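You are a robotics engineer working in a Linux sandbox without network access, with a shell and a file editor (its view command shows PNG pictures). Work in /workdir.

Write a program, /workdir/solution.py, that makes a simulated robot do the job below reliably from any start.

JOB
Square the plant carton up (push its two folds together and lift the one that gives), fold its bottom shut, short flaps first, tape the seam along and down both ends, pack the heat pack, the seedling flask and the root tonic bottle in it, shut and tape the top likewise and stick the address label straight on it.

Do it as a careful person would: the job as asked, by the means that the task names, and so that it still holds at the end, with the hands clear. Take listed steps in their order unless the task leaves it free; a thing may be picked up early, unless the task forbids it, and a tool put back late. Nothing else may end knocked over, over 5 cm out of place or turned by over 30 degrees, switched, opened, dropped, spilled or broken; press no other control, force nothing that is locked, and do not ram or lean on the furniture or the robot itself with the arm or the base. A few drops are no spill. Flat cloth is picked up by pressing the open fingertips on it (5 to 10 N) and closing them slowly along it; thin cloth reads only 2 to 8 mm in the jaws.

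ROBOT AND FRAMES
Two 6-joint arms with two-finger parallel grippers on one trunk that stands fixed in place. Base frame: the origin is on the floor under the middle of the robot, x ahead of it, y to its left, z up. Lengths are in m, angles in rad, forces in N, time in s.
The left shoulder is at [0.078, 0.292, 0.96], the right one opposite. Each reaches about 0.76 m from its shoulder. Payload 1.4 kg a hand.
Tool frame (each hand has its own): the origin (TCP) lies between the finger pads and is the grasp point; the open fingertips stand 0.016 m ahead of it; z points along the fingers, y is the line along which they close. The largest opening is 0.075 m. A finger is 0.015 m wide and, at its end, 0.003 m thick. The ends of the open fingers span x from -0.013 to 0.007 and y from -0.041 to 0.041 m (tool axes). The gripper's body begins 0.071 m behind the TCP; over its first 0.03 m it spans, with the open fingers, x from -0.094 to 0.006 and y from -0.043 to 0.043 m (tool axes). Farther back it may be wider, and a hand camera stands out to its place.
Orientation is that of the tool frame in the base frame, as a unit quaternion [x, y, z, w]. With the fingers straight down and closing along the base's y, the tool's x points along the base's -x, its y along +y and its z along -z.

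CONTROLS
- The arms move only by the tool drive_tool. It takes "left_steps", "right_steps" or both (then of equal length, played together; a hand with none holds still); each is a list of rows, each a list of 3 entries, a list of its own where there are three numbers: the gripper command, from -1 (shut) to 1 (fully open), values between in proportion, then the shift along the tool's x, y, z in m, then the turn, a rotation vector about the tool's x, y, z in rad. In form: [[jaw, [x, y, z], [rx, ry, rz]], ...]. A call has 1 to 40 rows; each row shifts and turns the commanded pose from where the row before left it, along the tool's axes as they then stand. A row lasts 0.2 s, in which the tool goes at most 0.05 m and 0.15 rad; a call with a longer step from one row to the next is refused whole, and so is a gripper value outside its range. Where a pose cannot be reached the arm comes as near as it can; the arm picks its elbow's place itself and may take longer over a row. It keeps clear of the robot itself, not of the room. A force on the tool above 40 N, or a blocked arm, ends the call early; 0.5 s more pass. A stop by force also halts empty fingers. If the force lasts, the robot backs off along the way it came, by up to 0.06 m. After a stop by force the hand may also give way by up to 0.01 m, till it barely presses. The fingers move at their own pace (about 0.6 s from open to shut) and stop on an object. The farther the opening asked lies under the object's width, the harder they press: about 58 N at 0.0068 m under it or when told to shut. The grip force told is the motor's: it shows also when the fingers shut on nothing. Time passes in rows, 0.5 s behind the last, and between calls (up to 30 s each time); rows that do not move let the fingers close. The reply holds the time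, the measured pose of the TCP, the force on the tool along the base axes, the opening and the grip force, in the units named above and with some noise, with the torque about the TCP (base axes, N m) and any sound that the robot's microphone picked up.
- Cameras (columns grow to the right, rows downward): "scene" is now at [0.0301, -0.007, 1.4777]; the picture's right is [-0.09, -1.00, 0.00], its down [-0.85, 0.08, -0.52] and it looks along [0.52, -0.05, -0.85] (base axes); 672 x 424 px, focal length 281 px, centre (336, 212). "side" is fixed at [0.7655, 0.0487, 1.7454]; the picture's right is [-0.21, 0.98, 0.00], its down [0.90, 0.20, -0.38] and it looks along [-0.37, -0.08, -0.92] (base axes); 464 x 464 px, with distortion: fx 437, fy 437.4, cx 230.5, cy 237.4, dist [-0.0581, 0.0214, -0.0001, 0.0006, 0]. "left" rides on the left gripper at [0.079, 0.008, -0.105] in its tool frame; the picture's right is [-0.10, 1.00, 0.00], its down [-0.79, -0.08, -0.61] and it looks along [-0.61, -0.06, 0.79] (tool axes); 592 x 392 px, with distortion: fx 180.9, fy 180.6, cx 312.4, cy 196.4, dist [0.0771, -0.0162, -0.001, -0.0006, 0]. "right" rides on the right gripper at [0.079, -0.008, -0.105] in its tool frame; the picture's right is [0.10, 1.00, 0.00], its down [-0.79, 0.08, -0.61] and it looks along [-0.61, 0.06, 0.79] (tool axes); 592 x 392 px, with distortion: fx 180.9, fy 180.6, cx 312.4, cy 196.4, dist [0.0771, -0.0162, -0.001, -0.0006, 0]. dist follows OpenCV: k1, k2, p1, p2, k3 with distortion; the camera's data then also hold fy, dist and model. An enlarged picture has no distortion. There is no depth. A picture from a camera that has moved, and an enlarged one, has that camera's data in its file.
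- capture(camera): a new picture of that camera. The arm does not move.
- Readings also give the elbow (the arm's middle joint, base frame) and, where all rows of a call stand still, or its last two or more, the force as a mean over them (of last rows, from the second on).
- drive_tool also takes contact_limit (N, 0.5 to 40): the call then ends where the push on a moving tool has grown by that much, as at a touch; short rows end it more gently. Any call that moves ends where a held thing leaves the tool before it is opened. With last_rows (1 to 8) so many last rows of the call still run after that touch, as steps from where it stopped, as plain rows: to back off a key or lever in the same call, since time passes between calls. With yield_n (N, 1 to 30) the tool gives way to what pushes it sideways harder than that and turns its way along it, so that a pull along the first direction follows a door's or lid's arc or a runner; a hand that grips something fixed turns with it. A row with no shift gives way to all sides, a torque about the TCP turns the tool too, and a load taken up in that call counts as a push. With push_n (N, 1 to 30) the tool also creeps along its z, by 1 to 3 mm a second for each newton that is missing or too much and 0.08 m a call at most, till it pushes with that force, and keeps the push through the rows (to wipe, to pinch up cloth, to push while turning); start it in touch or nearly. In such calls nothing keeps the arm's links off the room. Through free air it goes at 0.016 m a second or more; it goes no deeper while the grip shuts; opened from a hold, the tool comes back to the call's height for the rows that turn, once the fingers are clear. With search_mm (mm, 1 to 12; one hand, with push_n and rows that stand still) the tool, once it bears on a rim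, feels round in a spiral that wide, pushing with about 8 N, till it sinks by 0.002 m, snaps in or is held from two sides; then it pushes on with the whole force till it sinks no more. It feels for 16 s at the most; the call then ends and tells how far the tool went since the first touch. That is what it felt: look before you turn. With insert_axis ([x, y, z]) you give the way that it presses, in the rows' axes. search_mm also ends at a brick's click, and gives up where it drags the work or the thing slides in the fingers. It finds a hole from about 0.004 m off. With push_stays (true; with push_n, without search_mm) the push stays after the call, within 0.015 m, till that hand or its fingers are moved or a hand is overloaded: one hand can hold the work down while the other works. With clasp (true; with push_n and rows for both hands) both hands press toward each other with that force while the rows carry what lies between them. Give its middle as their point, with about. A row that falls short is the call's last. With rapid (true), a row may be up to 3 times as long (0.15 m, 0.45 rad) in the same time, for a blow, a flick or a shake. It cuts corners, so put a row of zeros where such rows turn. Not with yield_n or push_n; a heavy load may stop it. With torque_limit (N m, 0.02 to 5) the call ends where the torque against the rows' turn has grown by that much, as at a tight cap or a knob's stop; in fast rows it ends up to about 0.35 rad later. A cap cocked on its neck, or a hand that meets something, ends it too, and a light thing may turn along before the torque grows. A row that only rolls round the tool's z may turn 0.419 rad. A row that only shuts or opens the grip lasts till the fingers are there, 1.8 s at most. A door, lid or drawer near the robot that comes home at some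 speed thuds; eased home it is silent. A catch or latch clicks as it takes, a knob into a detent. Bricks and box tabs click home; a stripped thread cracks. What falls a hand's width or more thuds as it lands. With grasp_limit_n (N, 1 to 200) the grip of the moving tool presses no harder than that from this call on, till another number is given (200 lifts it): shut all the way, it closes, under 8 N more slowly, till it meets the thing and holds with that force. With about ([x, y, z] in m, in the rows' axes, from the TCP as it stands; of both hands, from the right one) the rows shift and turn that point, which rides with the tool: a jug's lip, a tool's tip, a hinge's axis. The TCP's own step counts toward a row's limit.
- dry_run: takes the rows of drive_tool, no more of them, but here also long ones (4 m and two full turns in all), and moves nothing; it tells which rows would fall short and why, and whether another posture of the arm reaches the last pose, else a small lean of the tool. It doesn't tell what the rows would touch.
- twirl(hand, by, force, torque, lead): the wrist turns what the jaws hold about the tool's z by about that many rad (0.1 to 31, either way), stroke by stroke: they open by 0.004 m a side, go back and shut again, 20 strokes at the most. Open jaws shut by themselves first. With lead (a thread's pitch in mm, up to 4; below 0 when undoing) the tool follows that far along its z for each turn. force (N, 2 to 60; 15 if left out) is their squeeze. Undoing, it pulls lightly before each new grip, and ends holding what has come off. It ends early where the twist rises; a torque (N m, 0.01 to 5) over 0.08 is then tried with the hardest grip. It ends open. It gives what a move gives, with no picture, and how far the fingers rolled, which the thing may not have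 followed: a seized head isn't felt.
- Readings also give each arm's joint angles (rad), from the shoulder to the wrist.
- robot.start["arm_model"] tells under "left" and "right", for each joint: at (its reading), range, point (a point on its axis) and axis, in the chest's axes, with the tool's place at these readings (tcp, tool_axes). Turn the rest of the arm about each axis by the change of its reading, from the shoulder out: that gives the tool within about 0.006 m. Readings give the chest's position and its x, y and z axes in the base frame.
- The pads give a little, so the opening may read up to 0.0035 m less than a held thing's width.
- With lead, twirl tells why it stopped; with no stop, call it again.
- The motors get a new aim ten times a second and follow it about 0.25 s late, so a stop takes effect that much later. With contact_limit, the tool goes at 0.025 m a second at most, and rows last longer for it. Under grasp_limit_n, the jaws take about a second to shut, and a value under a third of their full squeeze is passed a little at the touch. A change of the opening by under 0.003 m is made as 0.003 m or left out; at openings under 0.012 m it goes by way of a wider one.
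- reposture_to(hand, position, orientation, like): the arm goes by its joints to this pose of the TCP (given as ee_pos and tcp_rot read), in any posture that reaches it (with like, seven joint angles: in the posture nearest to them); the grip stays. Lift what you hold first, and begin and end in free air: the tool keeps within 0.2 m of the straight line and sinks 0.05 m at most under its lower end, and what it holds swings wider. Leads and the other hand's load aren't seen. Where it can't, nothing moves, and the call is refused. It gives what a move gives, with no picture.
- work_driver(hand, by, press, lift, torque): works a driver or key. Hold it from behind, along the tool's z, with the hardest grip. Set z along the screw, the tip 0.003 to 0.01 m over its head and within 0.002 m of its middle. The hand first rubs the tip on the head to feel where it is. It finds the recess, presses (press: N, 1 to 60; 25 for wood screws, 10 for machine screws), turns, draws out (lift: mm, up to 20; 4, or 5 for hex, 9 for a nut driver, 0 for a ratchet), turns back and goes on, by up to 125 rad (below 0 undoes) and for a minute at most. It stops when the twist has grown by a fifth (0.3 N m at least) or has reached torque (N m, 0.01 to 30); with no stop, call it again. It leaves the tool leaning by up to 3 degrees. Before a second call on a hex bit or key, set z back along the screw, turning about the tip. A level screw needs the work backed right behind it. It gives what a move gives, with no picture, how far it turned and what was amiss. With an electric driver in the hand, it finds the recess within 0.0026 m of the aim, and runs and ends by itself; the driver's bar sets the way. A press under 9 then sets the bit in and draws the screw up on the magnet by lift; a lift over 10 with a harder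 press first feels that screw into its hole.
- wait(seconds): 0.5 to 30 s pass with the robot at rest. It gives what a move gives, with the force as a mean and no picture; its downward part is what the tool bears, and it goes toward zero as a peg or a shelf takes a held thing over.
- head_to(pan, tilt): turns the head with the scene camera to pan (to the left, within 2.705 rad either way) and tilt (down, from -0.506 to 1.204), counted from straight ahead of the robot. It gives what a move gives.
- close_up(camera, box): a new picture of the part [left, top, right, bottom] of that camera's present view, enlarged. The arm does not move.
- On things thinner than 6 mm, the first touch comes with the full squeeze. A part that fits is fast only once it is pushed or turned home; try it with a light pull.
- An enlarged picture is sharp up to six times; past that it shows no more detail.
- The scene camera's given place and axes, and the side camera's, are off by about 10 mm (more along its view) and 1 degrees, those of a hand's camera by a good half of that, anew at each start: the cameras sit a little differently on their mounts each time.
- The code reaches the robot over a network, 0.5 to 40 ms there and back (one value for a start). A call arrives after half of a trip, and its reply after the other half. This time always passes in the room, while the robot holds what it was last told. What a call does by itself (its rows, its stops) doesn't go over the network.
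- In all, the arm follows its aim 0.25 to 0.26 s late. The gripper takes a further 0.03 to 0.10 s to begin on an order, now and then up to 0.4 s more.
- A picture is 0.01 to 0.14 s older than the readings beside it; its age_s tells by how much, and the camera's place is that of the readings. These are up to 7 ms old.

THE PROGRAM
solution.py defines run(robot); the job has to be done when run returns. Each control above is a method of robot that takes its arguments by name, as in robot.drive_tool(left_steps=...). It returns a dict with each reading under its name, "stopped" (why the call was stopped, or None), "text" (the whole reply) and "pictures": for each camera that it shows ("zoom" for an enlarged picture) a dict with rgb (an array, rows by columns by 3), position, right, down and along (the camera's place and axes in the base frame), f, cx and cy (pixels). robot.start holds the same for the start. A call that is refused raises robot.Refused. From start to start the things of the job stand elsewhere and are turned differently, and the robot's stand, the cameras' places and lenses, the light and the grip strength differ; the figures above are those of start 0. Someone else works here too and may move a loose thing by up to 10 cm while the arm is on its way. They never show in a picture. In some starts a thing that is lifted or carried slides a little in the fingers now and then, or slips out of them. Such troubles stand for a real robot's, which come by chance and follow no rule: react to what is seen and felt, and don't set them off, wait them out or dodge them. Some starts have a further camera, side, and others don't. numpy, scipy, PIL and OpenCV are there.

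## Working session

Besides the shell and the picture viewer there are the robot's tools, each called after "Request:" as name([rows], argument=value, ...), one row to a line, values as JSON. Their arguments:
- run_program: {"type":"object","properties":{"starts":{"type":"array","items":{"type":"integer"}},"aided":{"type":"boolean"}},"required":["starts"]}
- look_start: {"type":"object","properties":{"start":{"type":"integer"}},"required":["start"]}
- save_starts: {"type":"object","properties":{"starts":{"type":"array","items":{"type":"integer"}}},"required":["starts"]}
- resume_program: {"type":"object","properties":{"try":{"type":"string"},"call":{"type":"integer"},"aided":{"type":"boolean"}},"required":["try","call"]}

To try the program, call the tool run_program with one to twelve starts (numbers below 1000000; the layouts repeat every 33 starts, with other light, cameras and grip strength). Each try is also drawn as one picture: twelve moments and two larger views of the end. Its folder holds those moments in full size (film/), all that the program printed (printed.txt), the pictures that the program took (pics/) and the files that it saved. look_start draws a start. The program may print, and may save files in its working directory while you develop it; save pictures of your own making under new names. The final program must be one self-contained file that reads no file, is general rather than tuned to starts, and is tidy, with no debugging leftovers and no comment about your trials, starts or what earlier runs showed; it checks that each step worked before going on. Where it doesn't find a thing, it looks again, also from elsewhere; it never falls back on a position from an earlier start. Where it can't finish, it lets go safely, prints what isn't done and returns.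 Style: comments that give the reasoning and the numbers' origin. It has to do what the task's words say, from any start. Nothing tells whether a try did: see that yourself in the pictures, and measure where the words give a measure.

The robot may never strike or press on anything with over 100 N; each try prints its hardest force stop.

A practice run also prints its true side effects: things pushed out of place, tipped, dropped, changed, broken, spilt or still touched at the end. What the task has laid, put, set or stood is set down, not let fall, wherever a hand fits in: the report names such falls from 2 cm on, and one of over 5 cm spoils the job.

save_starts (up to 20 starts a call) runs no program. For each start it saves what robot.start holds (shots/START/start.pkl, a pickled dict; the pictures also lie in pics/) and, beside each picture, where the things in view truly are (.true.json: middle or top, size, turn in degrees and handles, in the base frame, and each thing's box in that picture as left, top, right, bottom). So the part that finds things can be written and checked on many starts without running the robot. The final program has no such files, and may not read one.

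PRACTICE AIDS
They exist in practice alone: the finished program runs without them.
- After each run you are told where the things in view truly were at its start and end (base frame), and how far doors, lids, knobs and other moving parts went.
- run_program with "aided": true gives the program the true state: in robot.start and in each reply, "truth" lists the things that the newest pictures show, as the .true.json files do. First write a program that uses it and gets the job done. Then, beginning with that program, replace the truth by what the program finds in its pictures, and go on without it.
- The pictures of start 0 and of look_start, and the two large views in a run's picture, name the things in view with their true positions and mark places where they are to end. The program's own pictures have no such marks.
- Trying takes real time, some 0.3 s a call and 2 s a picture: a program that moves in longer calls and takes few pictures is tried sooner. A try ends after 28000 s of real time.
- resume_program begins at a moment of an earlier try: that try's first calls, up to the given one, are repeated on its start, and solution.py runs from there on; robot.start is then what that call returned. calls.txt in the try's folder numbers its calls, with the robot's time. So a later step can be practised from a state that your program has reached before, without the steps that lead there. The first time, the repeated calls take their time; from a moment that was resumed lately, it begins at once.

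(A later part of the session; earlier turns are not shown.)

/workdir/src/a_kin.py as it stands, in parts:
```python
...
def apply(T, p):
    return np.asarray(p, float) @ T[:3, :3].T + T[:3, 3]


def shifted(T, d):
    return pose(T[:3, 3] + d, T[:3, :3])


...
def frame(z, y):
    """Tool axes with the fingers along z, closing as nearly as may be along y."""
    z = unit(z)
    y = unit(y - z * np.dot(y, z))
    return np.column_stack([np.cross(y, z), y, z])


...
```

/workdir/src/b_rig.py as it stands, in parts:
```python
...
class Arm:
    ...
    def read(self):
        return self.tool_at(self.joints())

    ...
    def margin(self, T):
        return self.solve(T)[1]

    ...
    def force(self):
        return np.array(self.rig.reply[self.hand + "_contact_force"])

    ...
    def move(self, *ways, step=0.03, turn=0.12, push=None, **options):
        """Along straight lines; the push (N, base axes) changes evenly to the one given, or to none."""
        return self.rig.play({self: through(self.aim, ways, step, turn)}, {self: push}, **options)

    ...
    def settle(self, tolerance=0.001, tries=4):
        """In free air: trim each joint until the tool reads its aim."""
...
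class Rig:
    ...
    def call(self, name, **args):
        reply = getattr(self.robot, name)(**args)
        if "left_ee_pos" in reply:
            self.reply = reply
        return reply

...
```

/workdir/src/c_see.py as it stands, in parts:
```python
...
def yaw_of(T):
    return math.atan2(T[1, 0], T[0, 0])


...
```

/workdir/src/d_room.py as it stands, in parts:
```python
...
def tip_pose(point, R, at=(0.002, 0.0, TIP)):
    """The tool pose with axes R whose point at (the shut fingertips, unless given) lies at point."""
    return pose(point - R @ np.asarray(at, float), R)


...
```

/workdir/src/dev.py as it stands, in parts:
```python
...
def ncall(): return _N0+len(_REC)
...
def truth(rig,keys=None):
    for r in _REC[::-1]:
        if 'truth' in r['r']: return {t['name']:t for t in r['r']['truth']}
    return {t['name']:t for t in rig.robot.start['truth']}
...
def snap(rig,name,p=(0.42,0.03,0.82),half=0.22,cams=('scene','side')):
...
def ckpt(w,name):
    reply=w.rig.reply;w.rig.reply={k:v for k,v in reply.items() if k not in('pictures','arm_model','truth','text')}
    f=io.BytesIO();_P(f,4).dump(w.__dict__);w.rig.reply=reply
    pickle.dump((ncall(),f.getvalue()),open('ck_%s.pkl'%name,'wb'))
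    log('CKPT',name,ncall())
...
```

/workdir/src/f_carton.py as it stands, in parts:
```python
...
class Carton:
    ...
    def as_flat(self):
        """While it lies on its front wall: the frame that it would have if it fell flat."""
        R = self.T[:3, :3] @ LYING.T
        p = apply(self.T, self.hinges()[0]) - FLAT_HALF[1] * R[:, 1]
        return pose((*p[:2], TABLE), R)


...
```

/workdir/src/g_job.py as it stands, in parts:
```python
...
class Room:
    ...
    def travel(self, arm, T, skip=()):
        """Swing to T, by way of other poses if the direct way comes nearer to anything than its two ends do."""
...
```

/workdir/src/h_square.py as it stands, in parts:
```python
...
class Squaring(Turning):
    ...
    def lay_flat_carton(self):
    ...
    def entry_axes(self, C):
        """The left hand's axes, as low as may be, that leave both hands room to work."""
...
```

```bash
cd /workdir && cat > exp/p1.py <<'EOF'
def fl(w,tag,C):
    t=truth(w.rig);L,Rr=w.rig.arms
    c=t['plant carton'];p=np.array(c['centre']);w.p0=getattr(w,'p0',p);w.y0=getattr(w,'y0',c['yaw'])
    u=apply(inv(C)@L.read(),UPPER_EDGE)*1000
    log('[%d]'%ncall(),tag,'tip d%.1f y%.1f z%.1f'%(u[0]+131,u[1],u[2]),'F',(C[:3,:3].T@L.force()).round(0),'carton',((p-w.p0)@C[:3,:3]*1000).round(1),'yaw%.0f'%(c['yaw']-w.y0),'flap',t['plant carton back bottom flap']['now'],t['plant carton front bottom flap']['now'],'R',(apply(inv(C),Rr.read()[:3,3])*1000).round(1))
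def main(w):
    if not hasattr(w,'flat_done'):
        w.lay_flat_carton();w.flat_done=1;ckpt(w,'flat')
    self=w;left,right=w.rig.arms
    C=w.carton.as_flat();R=w.entry_axes(C);X,Y=C[:3,0],C[:3,1]
    log('pitch',math.degrees(math.asin(-R[2,2])),'heading',math.atan2(R[1,2],R[0,2]),yaw_of(C))
    left.jaw, right.jaw = SHUT, OPEN
    left.push_at, right.push_at = UPPER_EDGE, TIP_MIDDLE
    def tips(depth, z, y=0.0):
        return tip_pose(apply(C, (depth - FLAT_HALF[0], y, z)), R, UPPER_EDGE)
    steady = max((tip_pose(apply(C, (0.0, -0.02, FLAT_TOP)), rot(UP, heading) @ rot(EY, -lean) @ frame(-UP, EY))
                  for heading in (1.3, 1.1, 0.9) for lean in (0.55, 0.7)),
                 key=lambda T: min(right.margin(shifted(T, 0.05 * UP)), 0.15))
    self.travel(left, tips(-0.006, 0.05))
    self.travel(right, shifted(steady, 0.05 * UP))
    right.move(steady, step=0.02)
    right.move(steady, push=-17 * UP - 3 * X)
    fl(w,'held',C)
    left.move(tips(-0.006, 0.012), step=0.015)
    left.settle(0.0007)
    left.move(tips(-0.006, 0.0055), step=0.003)
    left.settle(0.0007)
    fl(w,'edge',C)
    left.move(tips(0.003, 0.0055), step=0.002, push=3 * X);fl(w,'in',C)
    for z in (0.010,0.015,0.02,0.025):
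        left.move(tips(0.004+0.2*(z-0.005), z), step=0.003, push=4 * X+3*UP);fl(w,'up',C)
    snap(w.rig,'up',left.aim[:3,3],0.05,('scene','left'))
    for d,z in ((0.012,0.02),(0.016,0.015),(0.02,0.011)):
        left.move(tips(d, z), step=0.003, push=4 * X);fl(w,'down',C)
    for d,z in ((0.018,0.02),(0.02,0.011)):
        left.move(tips(d, z), step=0.003, push=4 * X+3*UP*(z>0.015));fl(w,'again',C)
    left.push_at = LOWER_EDGE
    left.move(left.read(), push=-PIN * UP + X);fl(w,'pin',C)
    snap(w.rig,'pin',left.aim[:3,3],0.05,('scene','left'))
EOF
./mk exp/p1.py 101 2 72
```

```text
resume try runs/101_start72 call 199
```

Request:
resume_program(try="runs/101_start72", call=199, aided=true)

```text
start 72: the program ran to its end; ended at 262 s after 44 calls; force stops 0; side effects: mo carton back is still touched; picture: runs/106_start72/film.png
truly, at the start (base frame, m): heat pack middle [0.705, 0.297, 0.751], turned -19.0 degrees; plant carton inside top [0.427, 0.206, 0.818], turned -84.0 degrees; seedling flask middle [0.449, 0.381, 0.779], turned -141.0 degrees; root tonic bottle middle [0.525, 0.404, 0.781], turned -94.0 degrees; address label middle [0.456, -0.205, 0.815], turned -92.0 degrees; plant carton back bottom flap middle [0.398, 0.052, 0.751], turned to 0.0 degrees (shut 90.0, open 0.0); plant carton left bottom flap middle [0.383, 0.237, 0.748], turned to 0.0 degrees (shut 90.0, open 0.0); plant carton front bottom flap middle [0.383, 0.201, 0.742], turned to 0.0 degrees (shut 90.0, open 0.0); plant carton left wall middle [0.473, 0.246, 0.748], turned to 2.0 degrees (shut 90.0, open 0.0); plant carton back wall middle [0.491, 0.062, 0.751], turned to 178.0 degrees (shut 90.0, open 0.0); label feeder middle [0.482, -0.206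, 0.777], turned -92.0 degrees; plant carton left top flap middle [0.562, 0.255, 0.748], turned to 0.0 degrees (shut 90.0, open 0.0); plant carton back top flap middle [0.585, 0.071, 0.751], turned to 0.0 degrees (shut 90.0, open 0.0); plant carton front top flap middle [0.57, 0.22, 0.742], turned to 0.0 degrees (shut 90.0, open 0.0); green tape gun middle [0.542, 0.524, 0.769], turned 3.0 degrees
truly, at the end (base frame, m): plant carton middle [0.508, 0.208, 0.742], turned -86.0 degrees; heat pack middle [0.583, 0.513, 0.751], turned 22.0 degrees; plant carton inside top [0.459, 0.204, 0.819], turned -86.0 degrees; seedling flask middle [0.472, 0.519, 0.779], turned -116.0 degrees; root tonic bottle middle [0.383, 0.532, 0.781], turned -75.0 degrees; address label middle [0.456, -0.205, 0.815], turned -92.0 degrees; plant carton back wall middle [0.519, 0.058, 0.751], turned to 178.0 degrees (shut 90.0, open 0.0); plant carton back bottom flap middle [0.425, 0.052, 0.751], turned to -0.3 degrees (shut 90.0, open 0.0); plant carton front bottom flap middle [0.415, 0.201, 0.742], turned to -0.1 degrees (shut 90.0, open 0.0); plant carton back top flap middle [0.612, 0.065, 0.751], turned to 0.0 degrees (shut 90.0, open 0.0); plant carton right bottom flap middle [0.431, 0.017, 0.744], turned to -0.1 degrees (shut 90.0, open 0.0); plant carton left bottom flap middle [0.416, 0.237, 0.748], turned to 0.4 degrees (shut 90.0, open 0.0); plant carton left wall middle [0.506, 0.243, 0.748], turned to 2.0 degrees (shut 90.0, open 0.0); plant carton front top flap middle [0.602, 0.214, 0.742], turned to 0.0 degrees (shut 90.0, open 0.0); plant carton left top flap middle [0.596, 0.249, 0.748], turned to 0.0 degrees (shut 90.0, open 0.0); label feeder middle [0.482, -0.206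, 0.777], turned -92.0 degrees
truly, parts that move: plant carton back bottom flap turns from 90 (shut) to 0 (open) degrees: 0 at the start, -10.6 to 0.5 on the way, -0.3 at the end; plant carton left bottom flap turns from 90 (shut) to 0 (open) degrees: 0 at the start, 0 to 0.4 on the way, 0.4 at the end; plant carton front bottom flap turns from 90 (shut) to 0 (open) degrees: 0 at the start, -0.1 to 0 on the way, -0.1 at the end; plant carton left wall turns from 90 (shut) to 0 (open) degrees: 2 at the start, 2 to 2 on the way, 2 at the end; plant carton back wall turns from 90 (shut) to 0 (open) degrees: 178 at the start, 178 to 178 on the way, 178 at the end; plant carton left top flap turns from 90 (shut) to 0 (open) degrees: 0 at the start, 0 to 0 on the way, 0 at the end; plant carton back top flap turns from 90 (shut) to 0 (open) degrees: 0 at the start, 0 to 0 on the way, 0 at the end; plant carton front top flap turns from 90 (shut) to 0 (open) degrees: 0 at the start, 0 to 0 on the way, 0 at the end
```

```bash
cd /workdir && tail -22 runs/106_start72/log.txt | cut -c1-190; ./mont 1 1200 runs/106_start72/s_*up.png runs/106_start72/s_*pin.png
```

```text
[201] flat [0.4817 0.1288 0.0908] [0.505  0.1213 0.05  ]
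[201] slide flat [0, 0] 0.007163489946148016
[204] carton False [0.483  0.1276 0.7461] 2.0 [54774] fill 0.998 off 0.0013
[207] behind [array([ 0.0071, -0.0016,  0.    ]), array([ 0.0021, -0.0006, -0.    ])]
[214] flat [0.5018 0.1239 0.0556] [0.505  0.1214 0.05  ]
CKPT flat 214
pitch 36.0 heading 0.20000000000000004 0.055574776760434416
[218] held tip d-6.7 y3.3 z49.4 F [0. 1. 2.] carton [0. 0. 0.] yaw0 flap 0.5 0.0 R [ -6.8 -25.3  27.3]
[228] edge tip d-7.8 y2.5 z5.3 F [ 1. -0.  1.] carton [0. 0. 0.] yaw0 flap 0.5 0.0 R [ -7.5 -25.4  26.5]
[229] in tip d2.8 y-2.1 z6.5 F [-6.  0.  3.] carton [0. 0. 0.] yaw0 flap 0.2 -0.0 R [ -7.3 -25.4  26.5]
[230] up tip d4.6 y-1.6 z11.0 F [-7. -3. -4.] carton [1.1 0.9 0. ] yaw0 flap -2.7 0.0 R [ -6.6 -25.5  26.5]
[231] up tip d4.6 y-1.5 z15.1 F [-4. -3. -6.] carton [1.1 0.9 0. ] yaw0 flap -5.9 0.0 R [ -6.6 -25.5  26.4]
[232] up tip d5.2 y-1.4 z18.6 F [-3. -4. -7.] carton [1.1 0.9 0. ] yaw0 flap -8.5 0.0 R [ -6.5 -25.5  26.4]
[233] up tip d5.6 y-1.5 z21.5 F [-2. -3. -8.] carton [1.1 0.9 0. ] yaw0 flap -10.6 0.0 R [ -6.5 -25.5  26.3]
[236] down tip d4.8 y-1.7 z13.4 F [-8.  2.  2.] carton [2.1 0.9 0. ] yaw0 flap -4.9 0.0 R [ -6.3 -25.5  26.3]
[237] down tip d7.2 y-1.2 z7.8 F [-9.  1.  1.] carton [4.  0.8 0. ] yaw0 flap -0.9 0.0 R [ -5.  -25.6  26.6]
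[238] down tip d12.4 y-1.1 z6.2 F [-9.  2.  5.] carton [8.1 1.6 0. ] yaw0 flap -0.1 -0.0 R [ -2.5 -25.4  27. ]
[239] again tip d13.2 y-0.9 z16.3 F [-4. -1. -5.] carton [9.1 1.5 0. ] yaw0 flap -7.4 0.0 R [ -2.4 -25.4  26.9]
[240] again tip d13.4 y-1.3 z6.4 F [-9.  1.  3.] carton [9.1 1.5 0. ] yaw0 flap -0.3 -0.0 R [ -2.  -25.4  26.9]
[241] pin tip d9.9 y-2.6 z2.5 F [ 1. -3. 10.] carton [9.1 1.5 0. ] yaw0 flap -0.3 -0.0 R [ -1.8 -25.6  27. ]
```

View /tmp/a.png

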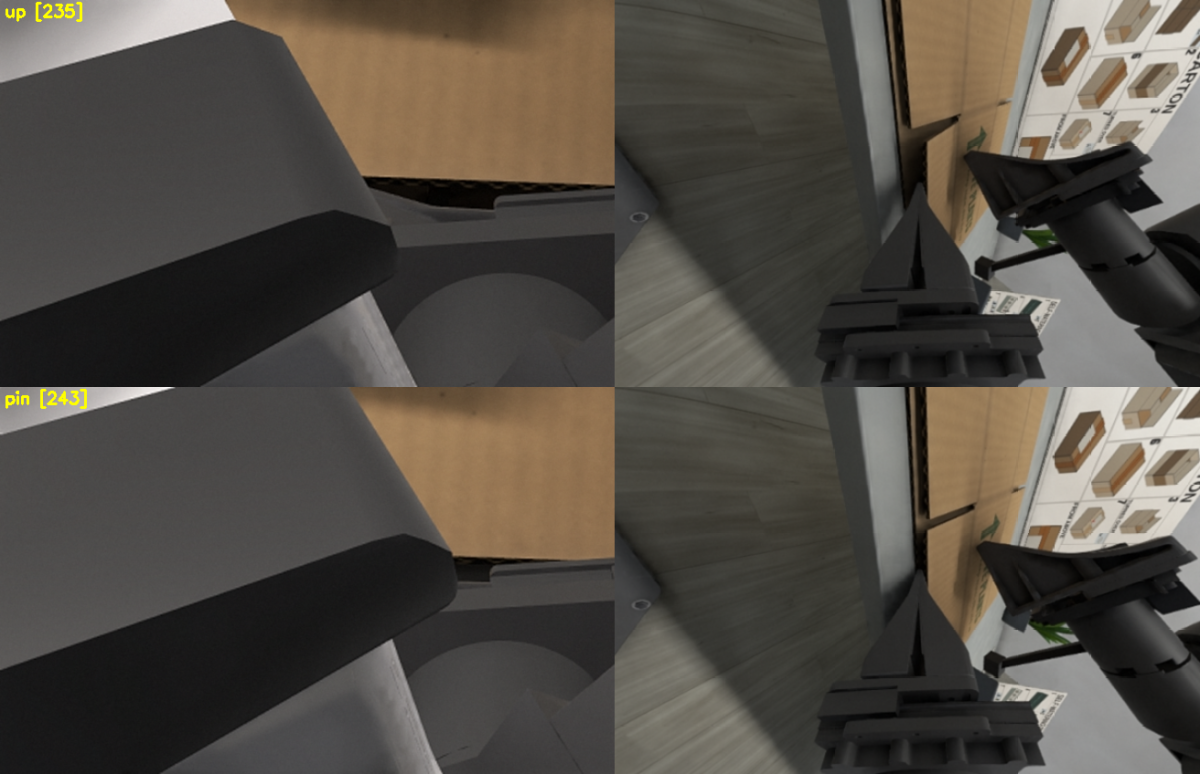

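```bash
cd /workdir && python3 - <<'EOF'
s=open('exp/p1.py').read()
i=s.index("    for z in (0.010,0.015")
s=s[:i]+'''    for z in (0.012,0.02,0.03,0.035,0.04):
        left.move(tips(0.004+0.2*(z-0.005), z), step=0.003, push=4 * X+3.5*UP);fl(w,'up',C)
    for k in range(2):
        w.rig.call('wait',seconds=2);fl(w,'wait',C)
    left.move(tips(-0.004,0.03), step=0.003);fl(w,'out',C)
    left.move(tips(-0.008,0.011), step=0.005);fl(w,'low',C)
    w.rig.call('wait',seconds=2);fl(w,'wait',C)
    left.settle(0.0007);fl(w,'settled',C)
    for d in (0.006,0.012,0.018):
        left.move(tips(d, 0.011), step=0.003);fl(w,'in',C)
    left.push_at = LOWER_EDGE
    left.move(tips(d,0.008), push=-PIN * UP + X);fl(w,'pin',C)
'''
open('exp/p2.py','w').write(s)
EOF
./mk exp/p2.py 106 flat
```

```text
resume try runs/106_start72 call 214
```

Request:
resume_program(try="runs/106_start72", call=214, aided=true)

```text
start 72: the program ran to its end; ended at 275 s after 33 calls; force stops 0; side effects: mo carton back is still touched; mo carton front bottom is still touched; mo carton back bottom is still touched; picture: runs/107_start72/film.png
truly, at the start (base frame, m): heat pack middle [0.705, 0.297, 0.751], turned -19.0 degrees; plant carton inside top [0.427, 0.206, 0.818], turned -84.0 degrees; seedling flask middle [0.449, 0.381, 0.779], turned -141.0 degrees; root tonic bottle middle [0.525, 0.404, 0.781], turned -94.0 degrees; address label middle [0.456, -0.205, 0.815], turned -92.0 degrees; plant carton back bottom flap middle [0.398, 0.052, 0.751], turned to 0.0 degrees (shut 90.0, open 0.0); plant carton left bottom flap middle [0.383, 0.237, 0.748], turned to 0.0 degrees (shut 90.0, open 0.0); plant carton front bottom flap middle [0.383, 0.201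, 0.742], turned to 0.0 degrees (shut 90.0, open 0.0); plant carton left wall middle [0.473, 0.246, 0.748], turned to 2.0 degrees (shut 90.0, open 0.0); plant carton back wall middle [0.491, 0.062, 0.751], turned to 178.0 degrees (shut 90.0, open 0.0); label feeder middle [0.482, -0.206, 0.777], turned -92.0 degrees; plant carton left top flap middle [0.562, 0.255, 0.748], turned to 0.0 degrees (shut 90.0, open 0.0); plant carton back top flap middle [0.585, 0.071, 0.751], turned to 0.0 degrees (shut 90.0, open 0.0); plant carton front top flap middle [0.57, 0.22, 0.742], turned to 0.0 degrees (shut 90.0, open 0.0); green tape gun middle [0.542, 0.524, 0.769], turned 3.0 degrees
truly, at the end (base frame, m): plant carton middle [0.5, 0.207, 0.742], turned -86.0 degrees; heat pack middle [0.583, 0.513, 0.751], turned 22.0 degrees; plant carton inside top [0.451, 0.204, 0.819], turned -86.0 degrees; seedling flask middle [0.472, 0.519, 0.779], turned -116.0 degrees; root tonic bottle middle [0.383, 0.532, 0.781], turned -75.0 degrees; address label middle [0.456, -0.205, 0.815], turned -92.0 degrees; plant carton back wall middle [0.51, 0.057, 0.751], turned to 178.0 degrees (shut 90.0, open 0.0); plant carton back bottom flap middle [0.417, 0.051, 0.756], turned to -7.0 degrees (shut 90.0, open 0.0); plant carton front bottom flap middle [0.407, 0.201, 0.742], turned to -0.1 degrees (shut 90.0, open 0.0); plant carton back top flap middle [0.604, 0.063, 0.751], turned to 0.0 degrees (shut 90.0, open 0.0); plant carton right bottom flap middle [0.422, 0.016, 0.744], turned to -0.1 degrees (shut 90.0, open 0.0); plant carton left bottom flap middle [0.408, 0.236, 0.748], turned to 0.4 degrees (shut 90.0, open 0.0); plant carton left wall middle [0.498, 0.242, 0.748], turned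 to 2.0 degrees (shut 90.0, open 0.0); plant carton front top flap middle [0.594, 0.213, 0.742], turned to 0.0 degrees (shut 90.0, open 0.0); plant carton left top flap middle [0.588, 0.248, 0.748], turned to 0.0 degrees (shut 90.0, open 0.0); label feeder middle [0.482, -0.206, 0.777], turned -92.0 degrees
truly, parts that move: plant carton back bottom flap turns from 90 (shut) to 0 (open) degrees: 0 at the start, -20 to 0.5 on the way, -7 at the end; plant carton left bottom flap turns from 90 (shut) to 0 (open) degrees: 0 at the start, 0 to 0.4 on the way, 0.4 at the end; plant carton front bottom flap turns from 90 (shut) to 0 (open) degrees: 0 at the start, -0.1 to 0 on the way, -0.1 at the end; plant carton left wall turns from 90 (shut) to 0 (open) degrees: 2 at the start, 2 to 2 on the way, 2 at the end; plant carton back wall turns from 90 (shut) to 0 (open) degrees: 178 at the start, 178 to 178 on the way, 178 at the end; plant carton left top flap turns from 90 (shut) to 0 (open) degrees: 0 at the start, 0 to 0 on the way, 0 at the end; plant carton back top flap turns from 90 (shut) to 0 (open) degrees: 0 at the start, 0 to 0 on the way, 0 at the end; plant carton front top flap turns from 90 (shut) to 0 (open) degrees: 0 at the start, 0 to 0 on the way, 0 at the end
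```

```bash
cd /workdir && tail -22 runs/107_start72/log.txt | cut -c1-190
```

```text
pitch 36.0 heading 0.20000000000000004 0.055574776760434416
[218] held tip d-6.7 y2.9 z49.8 F [-0.  1.  2.] carton [0. 0. 0.] yaw0 flap 0.5 0.0 R [ -6.7 -25.8  27. ]
[228] edge tip d-5.4 y1.0 z6.1 F [-0.  1. -2.] carton [0. 0. 0.] yaw0 flap 0.5 0.0 R [ -7.  -26.   26.6]
[229] in tip d2.6 y-1.7 z6.4 F [-8.  1.  3.] carton [0. 0. 0.] yaw0 flap 0.5 -0.0 R [ -7.  -26.1  26.6]
[230] up tip d3.9 y-0.9 z13.1 F [-6.  1. -4.] carton [1.1 0.9 0. ] yaw0 flap -4.0 0.0 R [ -6.5 -25.9  26.6]
[231] up tip d5.0 y-0.7 z19.6 F [-4. -2. -8.] carton [1.1 0.9 0. ] yaw0 flap -9.0 0.0 R [ -6.  -26.1  26.5]
[232] up tip d6.6 y-0.5 z25.7 F [-3. -3. -8.] carton [1.1 0.9 0. ] yaw0 flap -13.4 0.0 R [ -6.  -26.1  26.5]
[233] up tip d7.2 y-0.6 z29.5 F [-2. -2. -8.] carton [1.1 0.9 0. ] yaw0 flap -16.5 0.0 R [ -6.  -26.1  26.4]
[234] up tip d8.7 y-0.4 z33.5 F [-3. -0. -9.] carton [1.1 0.9 0. ] yaw0 flap -19.7 0.0 R [ -6.  -26.1  26.3]
[235] wait tip d8.9 y-0.4 z33.7 F [-3. -2. -8.] carton [1.1 0.9 0. ] yaw0 flap -19.8 0.0 R [ -6.  -26.1  26.3]
[236] wait tip d9.0 y-0.3 z33.8 F [-3. -2. -8.] carton [2.1 0.9 0. ] yaw0 flap -20.0 0.0 R [ -5.9 -26.1  26.3]
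[237] out tip d-4.5 y0.9 z29.2 F [-0.  3.  4.] carton [1.1 0.9 0. ] yaw0 flap -6.7 0.0 R [ -6.  -26.1  26.3]
[238] low tip d-7.8 y-0.5 z12.0 F [-0.  2.  3.] carton [1.1 0.9 0. ] yaw0 flap -6.7 0.0 R [ -6.  -26.1  26.3]
[239] wait tip d-7.8 y-0.7 z12.1 F [-1.  1.  3.] carton [1.1 0.9 0. ] yaw0 flap -6.7 0.0 R [ -6.  -26.1  26.2]
[243] settled tip d-8.4 y-0.9 z10.3 F [ 0.  1. -3.] carton [1.1 0.9 0. ] yaw0 flap -6.7 0.0 R [ -6.1 -26.1  26.2]
[244] in tip d5.9 y-1.4 z9.8 F [-3.  2.  3.] carton [1.1 0.9 0. ] yaw0 flap -6.7 0.0 R [ -6.1 -26.1  26.2]
[245] in tip d9.7 y-1.1 z8.4 F [-4.  2.  3.] carton [1.1 0.9 0. ] yaw0 flap -6.7 0.0 R [ -6.1 -26.   26.2]
[246] in tip d11.8 y-0.5 z6.2 F [-5.  1.  3.] carton [1.1 0.9 0. ] yaw0 flap -6.7 -0.0 R [ -6.1 -26.   26.2]
[247] pin tip d11.1 y-2.5 z2.4 F [-8.  2. 22.] carton [1.1 0.9 0. ] yaw0 flap -7.0 -0.1 R [ -6.  -26.   26.1]
```

```bash
cd /workdir
cat src/h_hold.py src/h_i_turn.py
```

```text
# ------------------------------------------- watching the carton and sliding it

SHORT_FLAPS, LONG_FLAPS = (RIGHT, LEFT), (FRONT, BACK)
# Where the arms' reach and their joints' ranges serve each part of the work best.
FOLDING_SPOT, TAPING_SPOT, TIPPING_SPOT, PACKING_SPOT = vec(0.48, 0.0), vec(0.445, 0.03), vec(0.50, 0.0), vec(0.46, 0.01)
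TAPING_HEADING = rad(30)        # of the seam: the gun arm passes on its left, the holding arm on its right
STAND_OFF = pose((0, 0, -0.04))         # in the tool's frame: from where a flap is approached
TIP_CORNER = {1: vec(0.007, 0, TIP), -1: vec(-0.0065, 0, TIP)}       # on the camera's side and on the other; the pads grip there
DEBUG = None


def level_frame(carton, axis=0):
    """At the carton's middle: y along this one of its axes, to the robot's left; z up."""
    u = unit(carton.T[:3, axis] * (1, 1, 0))
    u *= np.sign(u[1])
    return pose(carton.T[:3, 3], np.column_stack([np.cross(u, UP), u, UP]))


def heading_of(carton, axis=0):
    return math.atan2(*level_frame(carton, axis)[1::-1, 1])


def with_flaps(carton, flaps, angle):
    """The carton with these of its upper flaps folded in by angle."""
    other = copy.copy(carton)
    other.flaps = {end: f.copy() for end, f in carton.flaps.items()}
    other.flaps[carton.upper_end()][list(flaps)] = angle
    return other


def level_axis(carton):
    """Its length, unless that stands upright."""
    return int(abs(carton.T[2, 0]) > 0.5)


def slid(carton, xy, heading, count):
    """The carton on its way over the table to xy and this heading, the first state left out."""
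    shift, turn = np.asarray(xy) - carton.T[:2, 3], wrap(2 * (heading - heading_of(carton, level_axis(carton)))) / 2
    return [carton.changed(s * shift, s * turn) for s in np.arange(1, count + 1) / count]


def flap_frame(carton, flap, end):
    """At the middle of a flap's crease: z toward its free edge, x toward its inner face."""
    a, b = carton.hinges()[[flap, (flap + 1) % 4]]
    inward = unit(np.cross(b - a, UP))
    return carton.T @ pose((a + b) / 2 - BOARD / 2 * inward + end * (HEIGHT / 2 - BOARD * (flap % 2)) * UP,
                           np.column_stack([inward, np.cross(end * UP, inward), end * UP]) @ rot(EY, carton.flaps[end][flap]))


def flap_grips(depth, flap):
    """Tool poses in a flap's frame that pinch it this far under its edge, the fingers coming from above or from one end."""
    return [pose((0, -side * along, FLAP - depth), pointing(side * math.pi / 2, rad(slope), roll))
            for along, slopes in ((0, (60, 45, 80)), (0.05, (60, 45, 80, 30)), (0.095, (45, 30, 22, 15)), (0.104, (22, 15, 8)))
            for slope in slopes for side in (-1, 1) for roll in (math.pi, 0) if along < 0.06 or flap in LONG_FLAPS]


class Handling(Looking):
    """The carton's state is kept as a model, which is fitted to a picture after every move."""

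    alarm_at = np.eye(4)

    def set_carton(self, carton, *or_else):
        """The state that the carton should be in, and those that it is in if the last move failed."""
        self.carton, self.or_else = carton, or_else
        self.things["carton"] = carton.hull()

    def see_carton(self, shear=False):
        """Find the carton near where it should be, or failing that farther off. Returns how far off it was."""
        guesses = (self.carton, *self.or_else)
        for far in (False, True):
            view = self.eyes.close(np.vstack([c.plates().reshape(-1, 3) for c in guesses]), margin=0.45 if far else 0.2)
            hidden = self.hiding()
            if self.carton.T[2, 2] > 0.9:       # what is packed in it or stuck on it is no card
                hidden = np.vstack([hidden, vec(*(self.carton.T[:3, 3] + RIM * UP), 0.04)])
            fits = [fit_carton(view, hidden, guess, shear, far) for guess in guesses]
            carton, fill, _ = max(fits, key=lambda fit: fit[2])
            off = np.abs(carton.plates() - self.carton.plates()).max()
            note("carton", far, carton.T[:3, 3], math.degrees(carton.angle), [int(f[2]) for f in fits], "fill %.3f off %.4f" % (fill, off))
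            if fill > 0.8 and (far or off < 0.04):
                self.set_carton(carton)
                return off
        raise Failed("the carton is not to be seen")

    def look_round(self):
        self.park()
        self.see_carton()
        self.survey()

    def check_carton(self):
        """With the hands over the carton, a look is only good enough to tell whether it has been moved.

        If the free look after such an alarm finds it in the same place, the hands misled, and they would again.
        """
        before = self.carton
        if apart(before.T, self.alarm_at)[0] > 0.008:
            try:
                moved = self.see_carton() > 0.022
            except Failed:
                moved = True
            if moved:
                self.alarm_at = before.T
                raise Mishap("the carton has been moved")
            self.set_carton(before)

    def plan_pinch(self, flap, end, states, depth):
        """The room, the arm and its poses for holding this flap through these states of the carton."""
        frames = [flap_frame(c, flap, end) for c in states]
        ways, best = [[F @ grip for F in frames] for grip in flap_grips(depth, flap)], (-1.0,)
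        free = self.carton_room(states[2::2]) + 0.005
        for arm in self.rig.arms:
            i, room = self.best_ways({arm: [[way[0] @ STAND_OFF, *way[::4], way[-1] @ STAND_OFF] for way in ways]},
                                     [states[0], *states[::4], states[-1]], {arm: BOARD}, pinched=(flap, end))
            note("pinch", flap, arm.hand, i, room)
            best = max(best, (min(room, free), arm, ways[i]), key=lambda b: b[0])
        return best

    def pinch_flap(self, arm, T, flap, end):
        """The flap may be bent a little, so the jaws come as wide open as there is room for."""
        opening = next((width for width in (0.07, 0.055) if
                        self.room_on(arm, [T @ STAND_OFF, T], [self.carton] * 2, width, 0.01, (flap, end)) > 0.01), 0.04)
        arm.jaw, arm.push_at = jaw_for(opening), np.zeros(3)
        self.park(self.other(arm))
        self.travel(arm, T @ STAND_OFF)
        self.check_carton()
        arm.move(T)
        arm.settle(0.002)
        note("pinch", opening, arm.grip(jaw_for(0.0015), 10), self.rig.reply[arm.hand + "_gripper_force"])
        if not arm.is_squeezing():
            raise Mishap("the jaws missed the flap")

    def leave_flap(self, arm, carton, opening=0.04):
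        """Let go, and draw the whole hand clear of the carton, which stands like this now."""
        arm.grip(jaw_for(opening))
        self.set_carton(carton)
        way = [arm.aim @ STAND_OFF]
        while self.things["carton"].gap(self.balls(arm, way[-1])) < 0.02 and len(way) < 6:
            way.append(lean_in(arm, shifted(way[-1], 0.02 * UP)))
        arm.move(*way, step=0.02)

    def spot(self, xy):
        """This place, or the nearest to its left at which the carton can turn without touching the feeder."""
        while self.things["feeder"].gap(np.array([(*xy, TABLE + 0.04, math.hypot(END, SIDE_WALL))])) < 0.01:
            xy = xy + vec(0, 0.005)
        return xy

    def slide_carton(self, xy, heading):
        """The standing carton is led by one of its upper long flaps."""
        states, end, best = [self.carton] + slid(self.carton, xy, heading, 12), self.carton.upper_end(), (-1.0,)
        for flap in sorted(LONG_FLAPS, key=lambda flap: flap_frame(self.carton, flap, end)[0, 3]):
            if best[0] < 0.012:
                best = max(best, (*self.plan_pinch(flap, end, states, 0.012), flap), key=lambda b: b[0])
        note("slide", xy, heading, best[0])
        if best[0] < 0:
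            raise Failed("no hand finds room to slide the carton")
        _, arm, way, flap = best
        self.pinch_flap(arm, way[0], flap, end)
        self.rig.play({arm: through(arm.aim, way[1:], 0.012, 0.06)})
        arm.settle(0.002)
        self.leave_flap(arm, states[-1])

    def plan_push(self, arm, states):
        """The room and the way for pushing the lying tube sideways, with both fingertips at the foot of a short wall.

        A push on a leaning wall would fold the tube up, so there the fingertips glide on the table and meet the fold.
        """
        s, height = SIDE[arm.hand], 0.03 if states[0].angle > rad(75) else 0.001
        foot = vec(0, FLAT_HALF[1] - (s < 0) * LENGTH + s * BOARD, height)
        holds = [tip_pose(foot, rot(EX, -s * rad(lean)) @ frame(-UP, -s * side * EX), TIP_CORNER[side])
                 for lean in ((35, 50, 62) if height > 0.01 else (0, 5, 10)) for side in (1, -1)]
        frames = [c.as_flat() for c in states]
        ways = [[frames[0] @ shifted(T, (0, 0.015 * s, z)) for z in (0.04, 0)] + [C @ T for C in frames] for T in holds]
        i, room = self.best_ways({arm: [[shifted(T, 0.01 * UP) for T in way] for way in ways]}, states[:1] * 2 + states, {arm: MAX_OPENING}, 0.01)
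        note("push", arm.hand, i, room)
        return min(room, self.carton_room(states[1:])), ways[i]

    def push_tube(self, arm, way, goal):
        arm.jaw, arm.push_at = OPEN, vec(0, 0, TIP)
        self.travel(arm, way[0])
        self.check_carton()
        arm.move(shifted(way[1], 0.006 * UP), step=0.015)
        arm.settle()
        arm.move(way[1], push=-UP)
        arm.move(*way[2:], step=0.008, push=-UP + unit((way[-1] - way[2])[:3, 3]))
        arm.move(way[-1] @ inv(way[2]) @ way[0], step=0.015)
        self.set_carton(goal)
        self.park()
        self.see_carton(shear=True)

    def with_room(self, plan):
        """plan(carton) gives its room first. If that is short, a lying tube is pushed to where it is not."""
        best = plan(self.carton)
        most, push = best[0] + 0.002, None
        for dy in (-0.04, 0.04, -0.07, -0.10, 0.07, -0.13) if abs(self.carton.T[2, 2]) < 0.5 else ():
            if most > 0.009:
                break
            states = [self.carton] + slid(self.carton, self.carton.T[:2, 3] + (0, dy), math.pi / 2, 4)
            arm = self.rig.left if dy < 0 else self.rig.right
            room, way = self.plan_push(arm, states)
            if room > most and (room := min(room, plan(states[-1])[0])) > most:
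                most, push = room, (arm, way, states[-1])
        note("with room", best[0], most, push and push[2].T[:2, 3])
        if push:
            self.push_tube(*push)
            best = plan(self.carton)
        if best[0] < -0.004:
            raise Failed("the hands find no room at the carton")
        return best


# ------------------------------------------------------- turning the carton over

CLASP = 7               # N from each side: ten times what the carton's weight needs
CLASP_OPENINGS = (0.05, 0.035)          # on the end walls and on the long walls
LEVEL = 0.19            # sine of the fingers' slope: steeper than 15 degrees, their tips slide on an upright wall


def carton_way(carton, axis, xy, count):
    """The carton on its way up, a quarter turn over about this axis, and down at its new place with the axis square to the robot."""
    F, lift, way = level_frame(carton, axis), 0.02, []
    for s in np.linspace(0, 1, count):
        R = rot(UP, min(1, 2 * s) * (math.pi / 2 - heading_of(carton, axis))) @ rot(F[:3, 1], s ** 1.5 * math.pi / 2)
        way.append(Carton(R @ carton.T[:3, :3], F[:2, 3] + s * (np.asarray(xy) - F[:2, 3]), carton.angle, carton.flaps))
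    top = max(c.T[2, 3] for c in way) + lift
    heights = np.interp(np.linspace(0, 1, count), (0, 0.4, 0.75, 1), (way[0].T[2, 3] + lift, top, top, way[-1].T[2, 3] + lift))
    return [carton] + [c.moved(shifted(c.T, max(z - c.T[2, 3], lift) * UP)) for c, z in zip(way, heights)] + [way[-1]]


def clasp_way(hand, cartons, axis, pitch, x, z, inward, camera_in):
    """The hand's poses with both fingertips on the wall that faces along the axis, for each of these cartons.

    The hand swivels about the line between its fingertips, to point at least that far inward and to stay near level.
    """
    s, first, way = SIDE[hand], inv(cartons[0].T) @ level_frame(cartons[0], axis), []
    for c in cartons:
        T = c.T @ first
        slope = abs((T[:3, :3] @ rot(EY, pitch))[2, 0])
        a = max(inward, math.acos(LEVEL / max(slope, LEVEL)))
        way.append(T @ tip_pose(vec(x, s * (END, SIDE_WALL)[axis], z),
                                rot(EY, pitch) @ rot(UP, -s * a) @ frame(EX, -s * camera_in * UP), TIP_CORNER[camera_in]))
    return way


def clasp_holds(axis):
    """For each spot on the two walls, the holds there. Both hands must press at the same spot, or the carton spins.

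    The two fingertips stand along the wall's length where they can: that keeps the soft tube from shearing.
    """
    if axis == 1:
        return [[(rad(pitch), -0.075, 0.028, rad(inward), camera_in) for camera_in in (-1, 1) for inward in (55, 50) for pitch in (20, 15, 10, 25)]]
    return [[(rad(pitch), x, z, rad(inward), camera_in) for camera_in in (-1, 1) for inward in (60, 70, 80, 50)
             for pitch in (0, 15, -15, -30, -45) if abs(x) + 0.026 * math.sin(rad(abs(pitch))) < 0.048]
            for x, z in ((-0.03, 0.04), (-0.02, 0.025), (-0.038, 0.05))]


class Turning(Handling):
    """The carton is carried and turned between both hands, as it is too wide for one and too light to grip hard."""

    def plan_turn(self, axis, xy, carton):
        states, best = carton_way(carton, axis, xy, 5), (-1.0, None)
        for holds in clasp_holds(axis):
            i, k, room = self.best_ways({arm: [clasp_way(arm.hand, states, axis, *hold) for hold in holds] for arm in self.rig.arms},
                                        states, dict.fromkeys(self.rig.arms, CLASP_OPENINGS[axis]), 0.015)
            note("carry", i, k, room)
            if room > best[0]:
                best = (room, (holds[i], holds[k]))
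            if room > 0.012:
                break
        return best

    def turn_carton(self, axis, xy):
        xy = self.spot(xy)
        _, holds = self.with_room(partial(self.plan_turn, axis, xy))
        arms, way = self.rig.arms, carton_way(self.carton, axis, xy, 25)
        paths = {arm: clasp_way(arm.hand, way, axis, *hold) for arm, hold in zip(arms, holds)}
        outward = {arm: [SIDE[arm.hand] * level_frame(c, axis)[:3, 1] for c in way] for arm in arms}

        def go(steps, force, away=0.0):
            return self.rig.play({arm: [shifted(paths[arm][i], away * outward[arm][i]) for i in steps] for arm in arms},
                                 {arm: [-force * outward[arm][i] for i in steps] for arm in arms})

        for arm, hold in zip(arms, holds):
            arm.jaw, arm.push_at = jaw_for(CLASP_OPENINGS[axis]), TIP_CORNER[hold[-1]]
            self.travel(arm, shifted(paths[arm][0], 0.015 * outward[arm][0] + 0.02 * UP))
        self.check_carton()
        self.set_carton(self.carton, way[-1])
        go([0, 0], 0, 0.008)
        for arm in arms:
            arm.settle(0.002)
        go([0, 0], 0)
        go([0, 0], CLASP)
        if DEBUG: DEBUG("clasped")
        go(range(14), CLASP)
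        if DEBUG: DEBUG("mid")
        go(range(14, len(way) - 1), CLASP)
        if DEBUG: DEBUG("turned")
        self.rig.move_both(*(shifted(paths[arm][-1], -0.002 * UP) for arm in arms), step=0.005, pushes=[arm.push for arm in arms])
        squeeze = sum((arm.aim - arm.read())[:3, 3] @ outward[arm][-1] for arm in arms)
        note("squeeze", squeeze)
        if squeeze > 0.03:
            raise Mishap("the carton has slipped from between the hands")
        go([-1, -1], 0)
        go([-1, -1], 0, 0.02)
        self.set_carton(way[-1])
```

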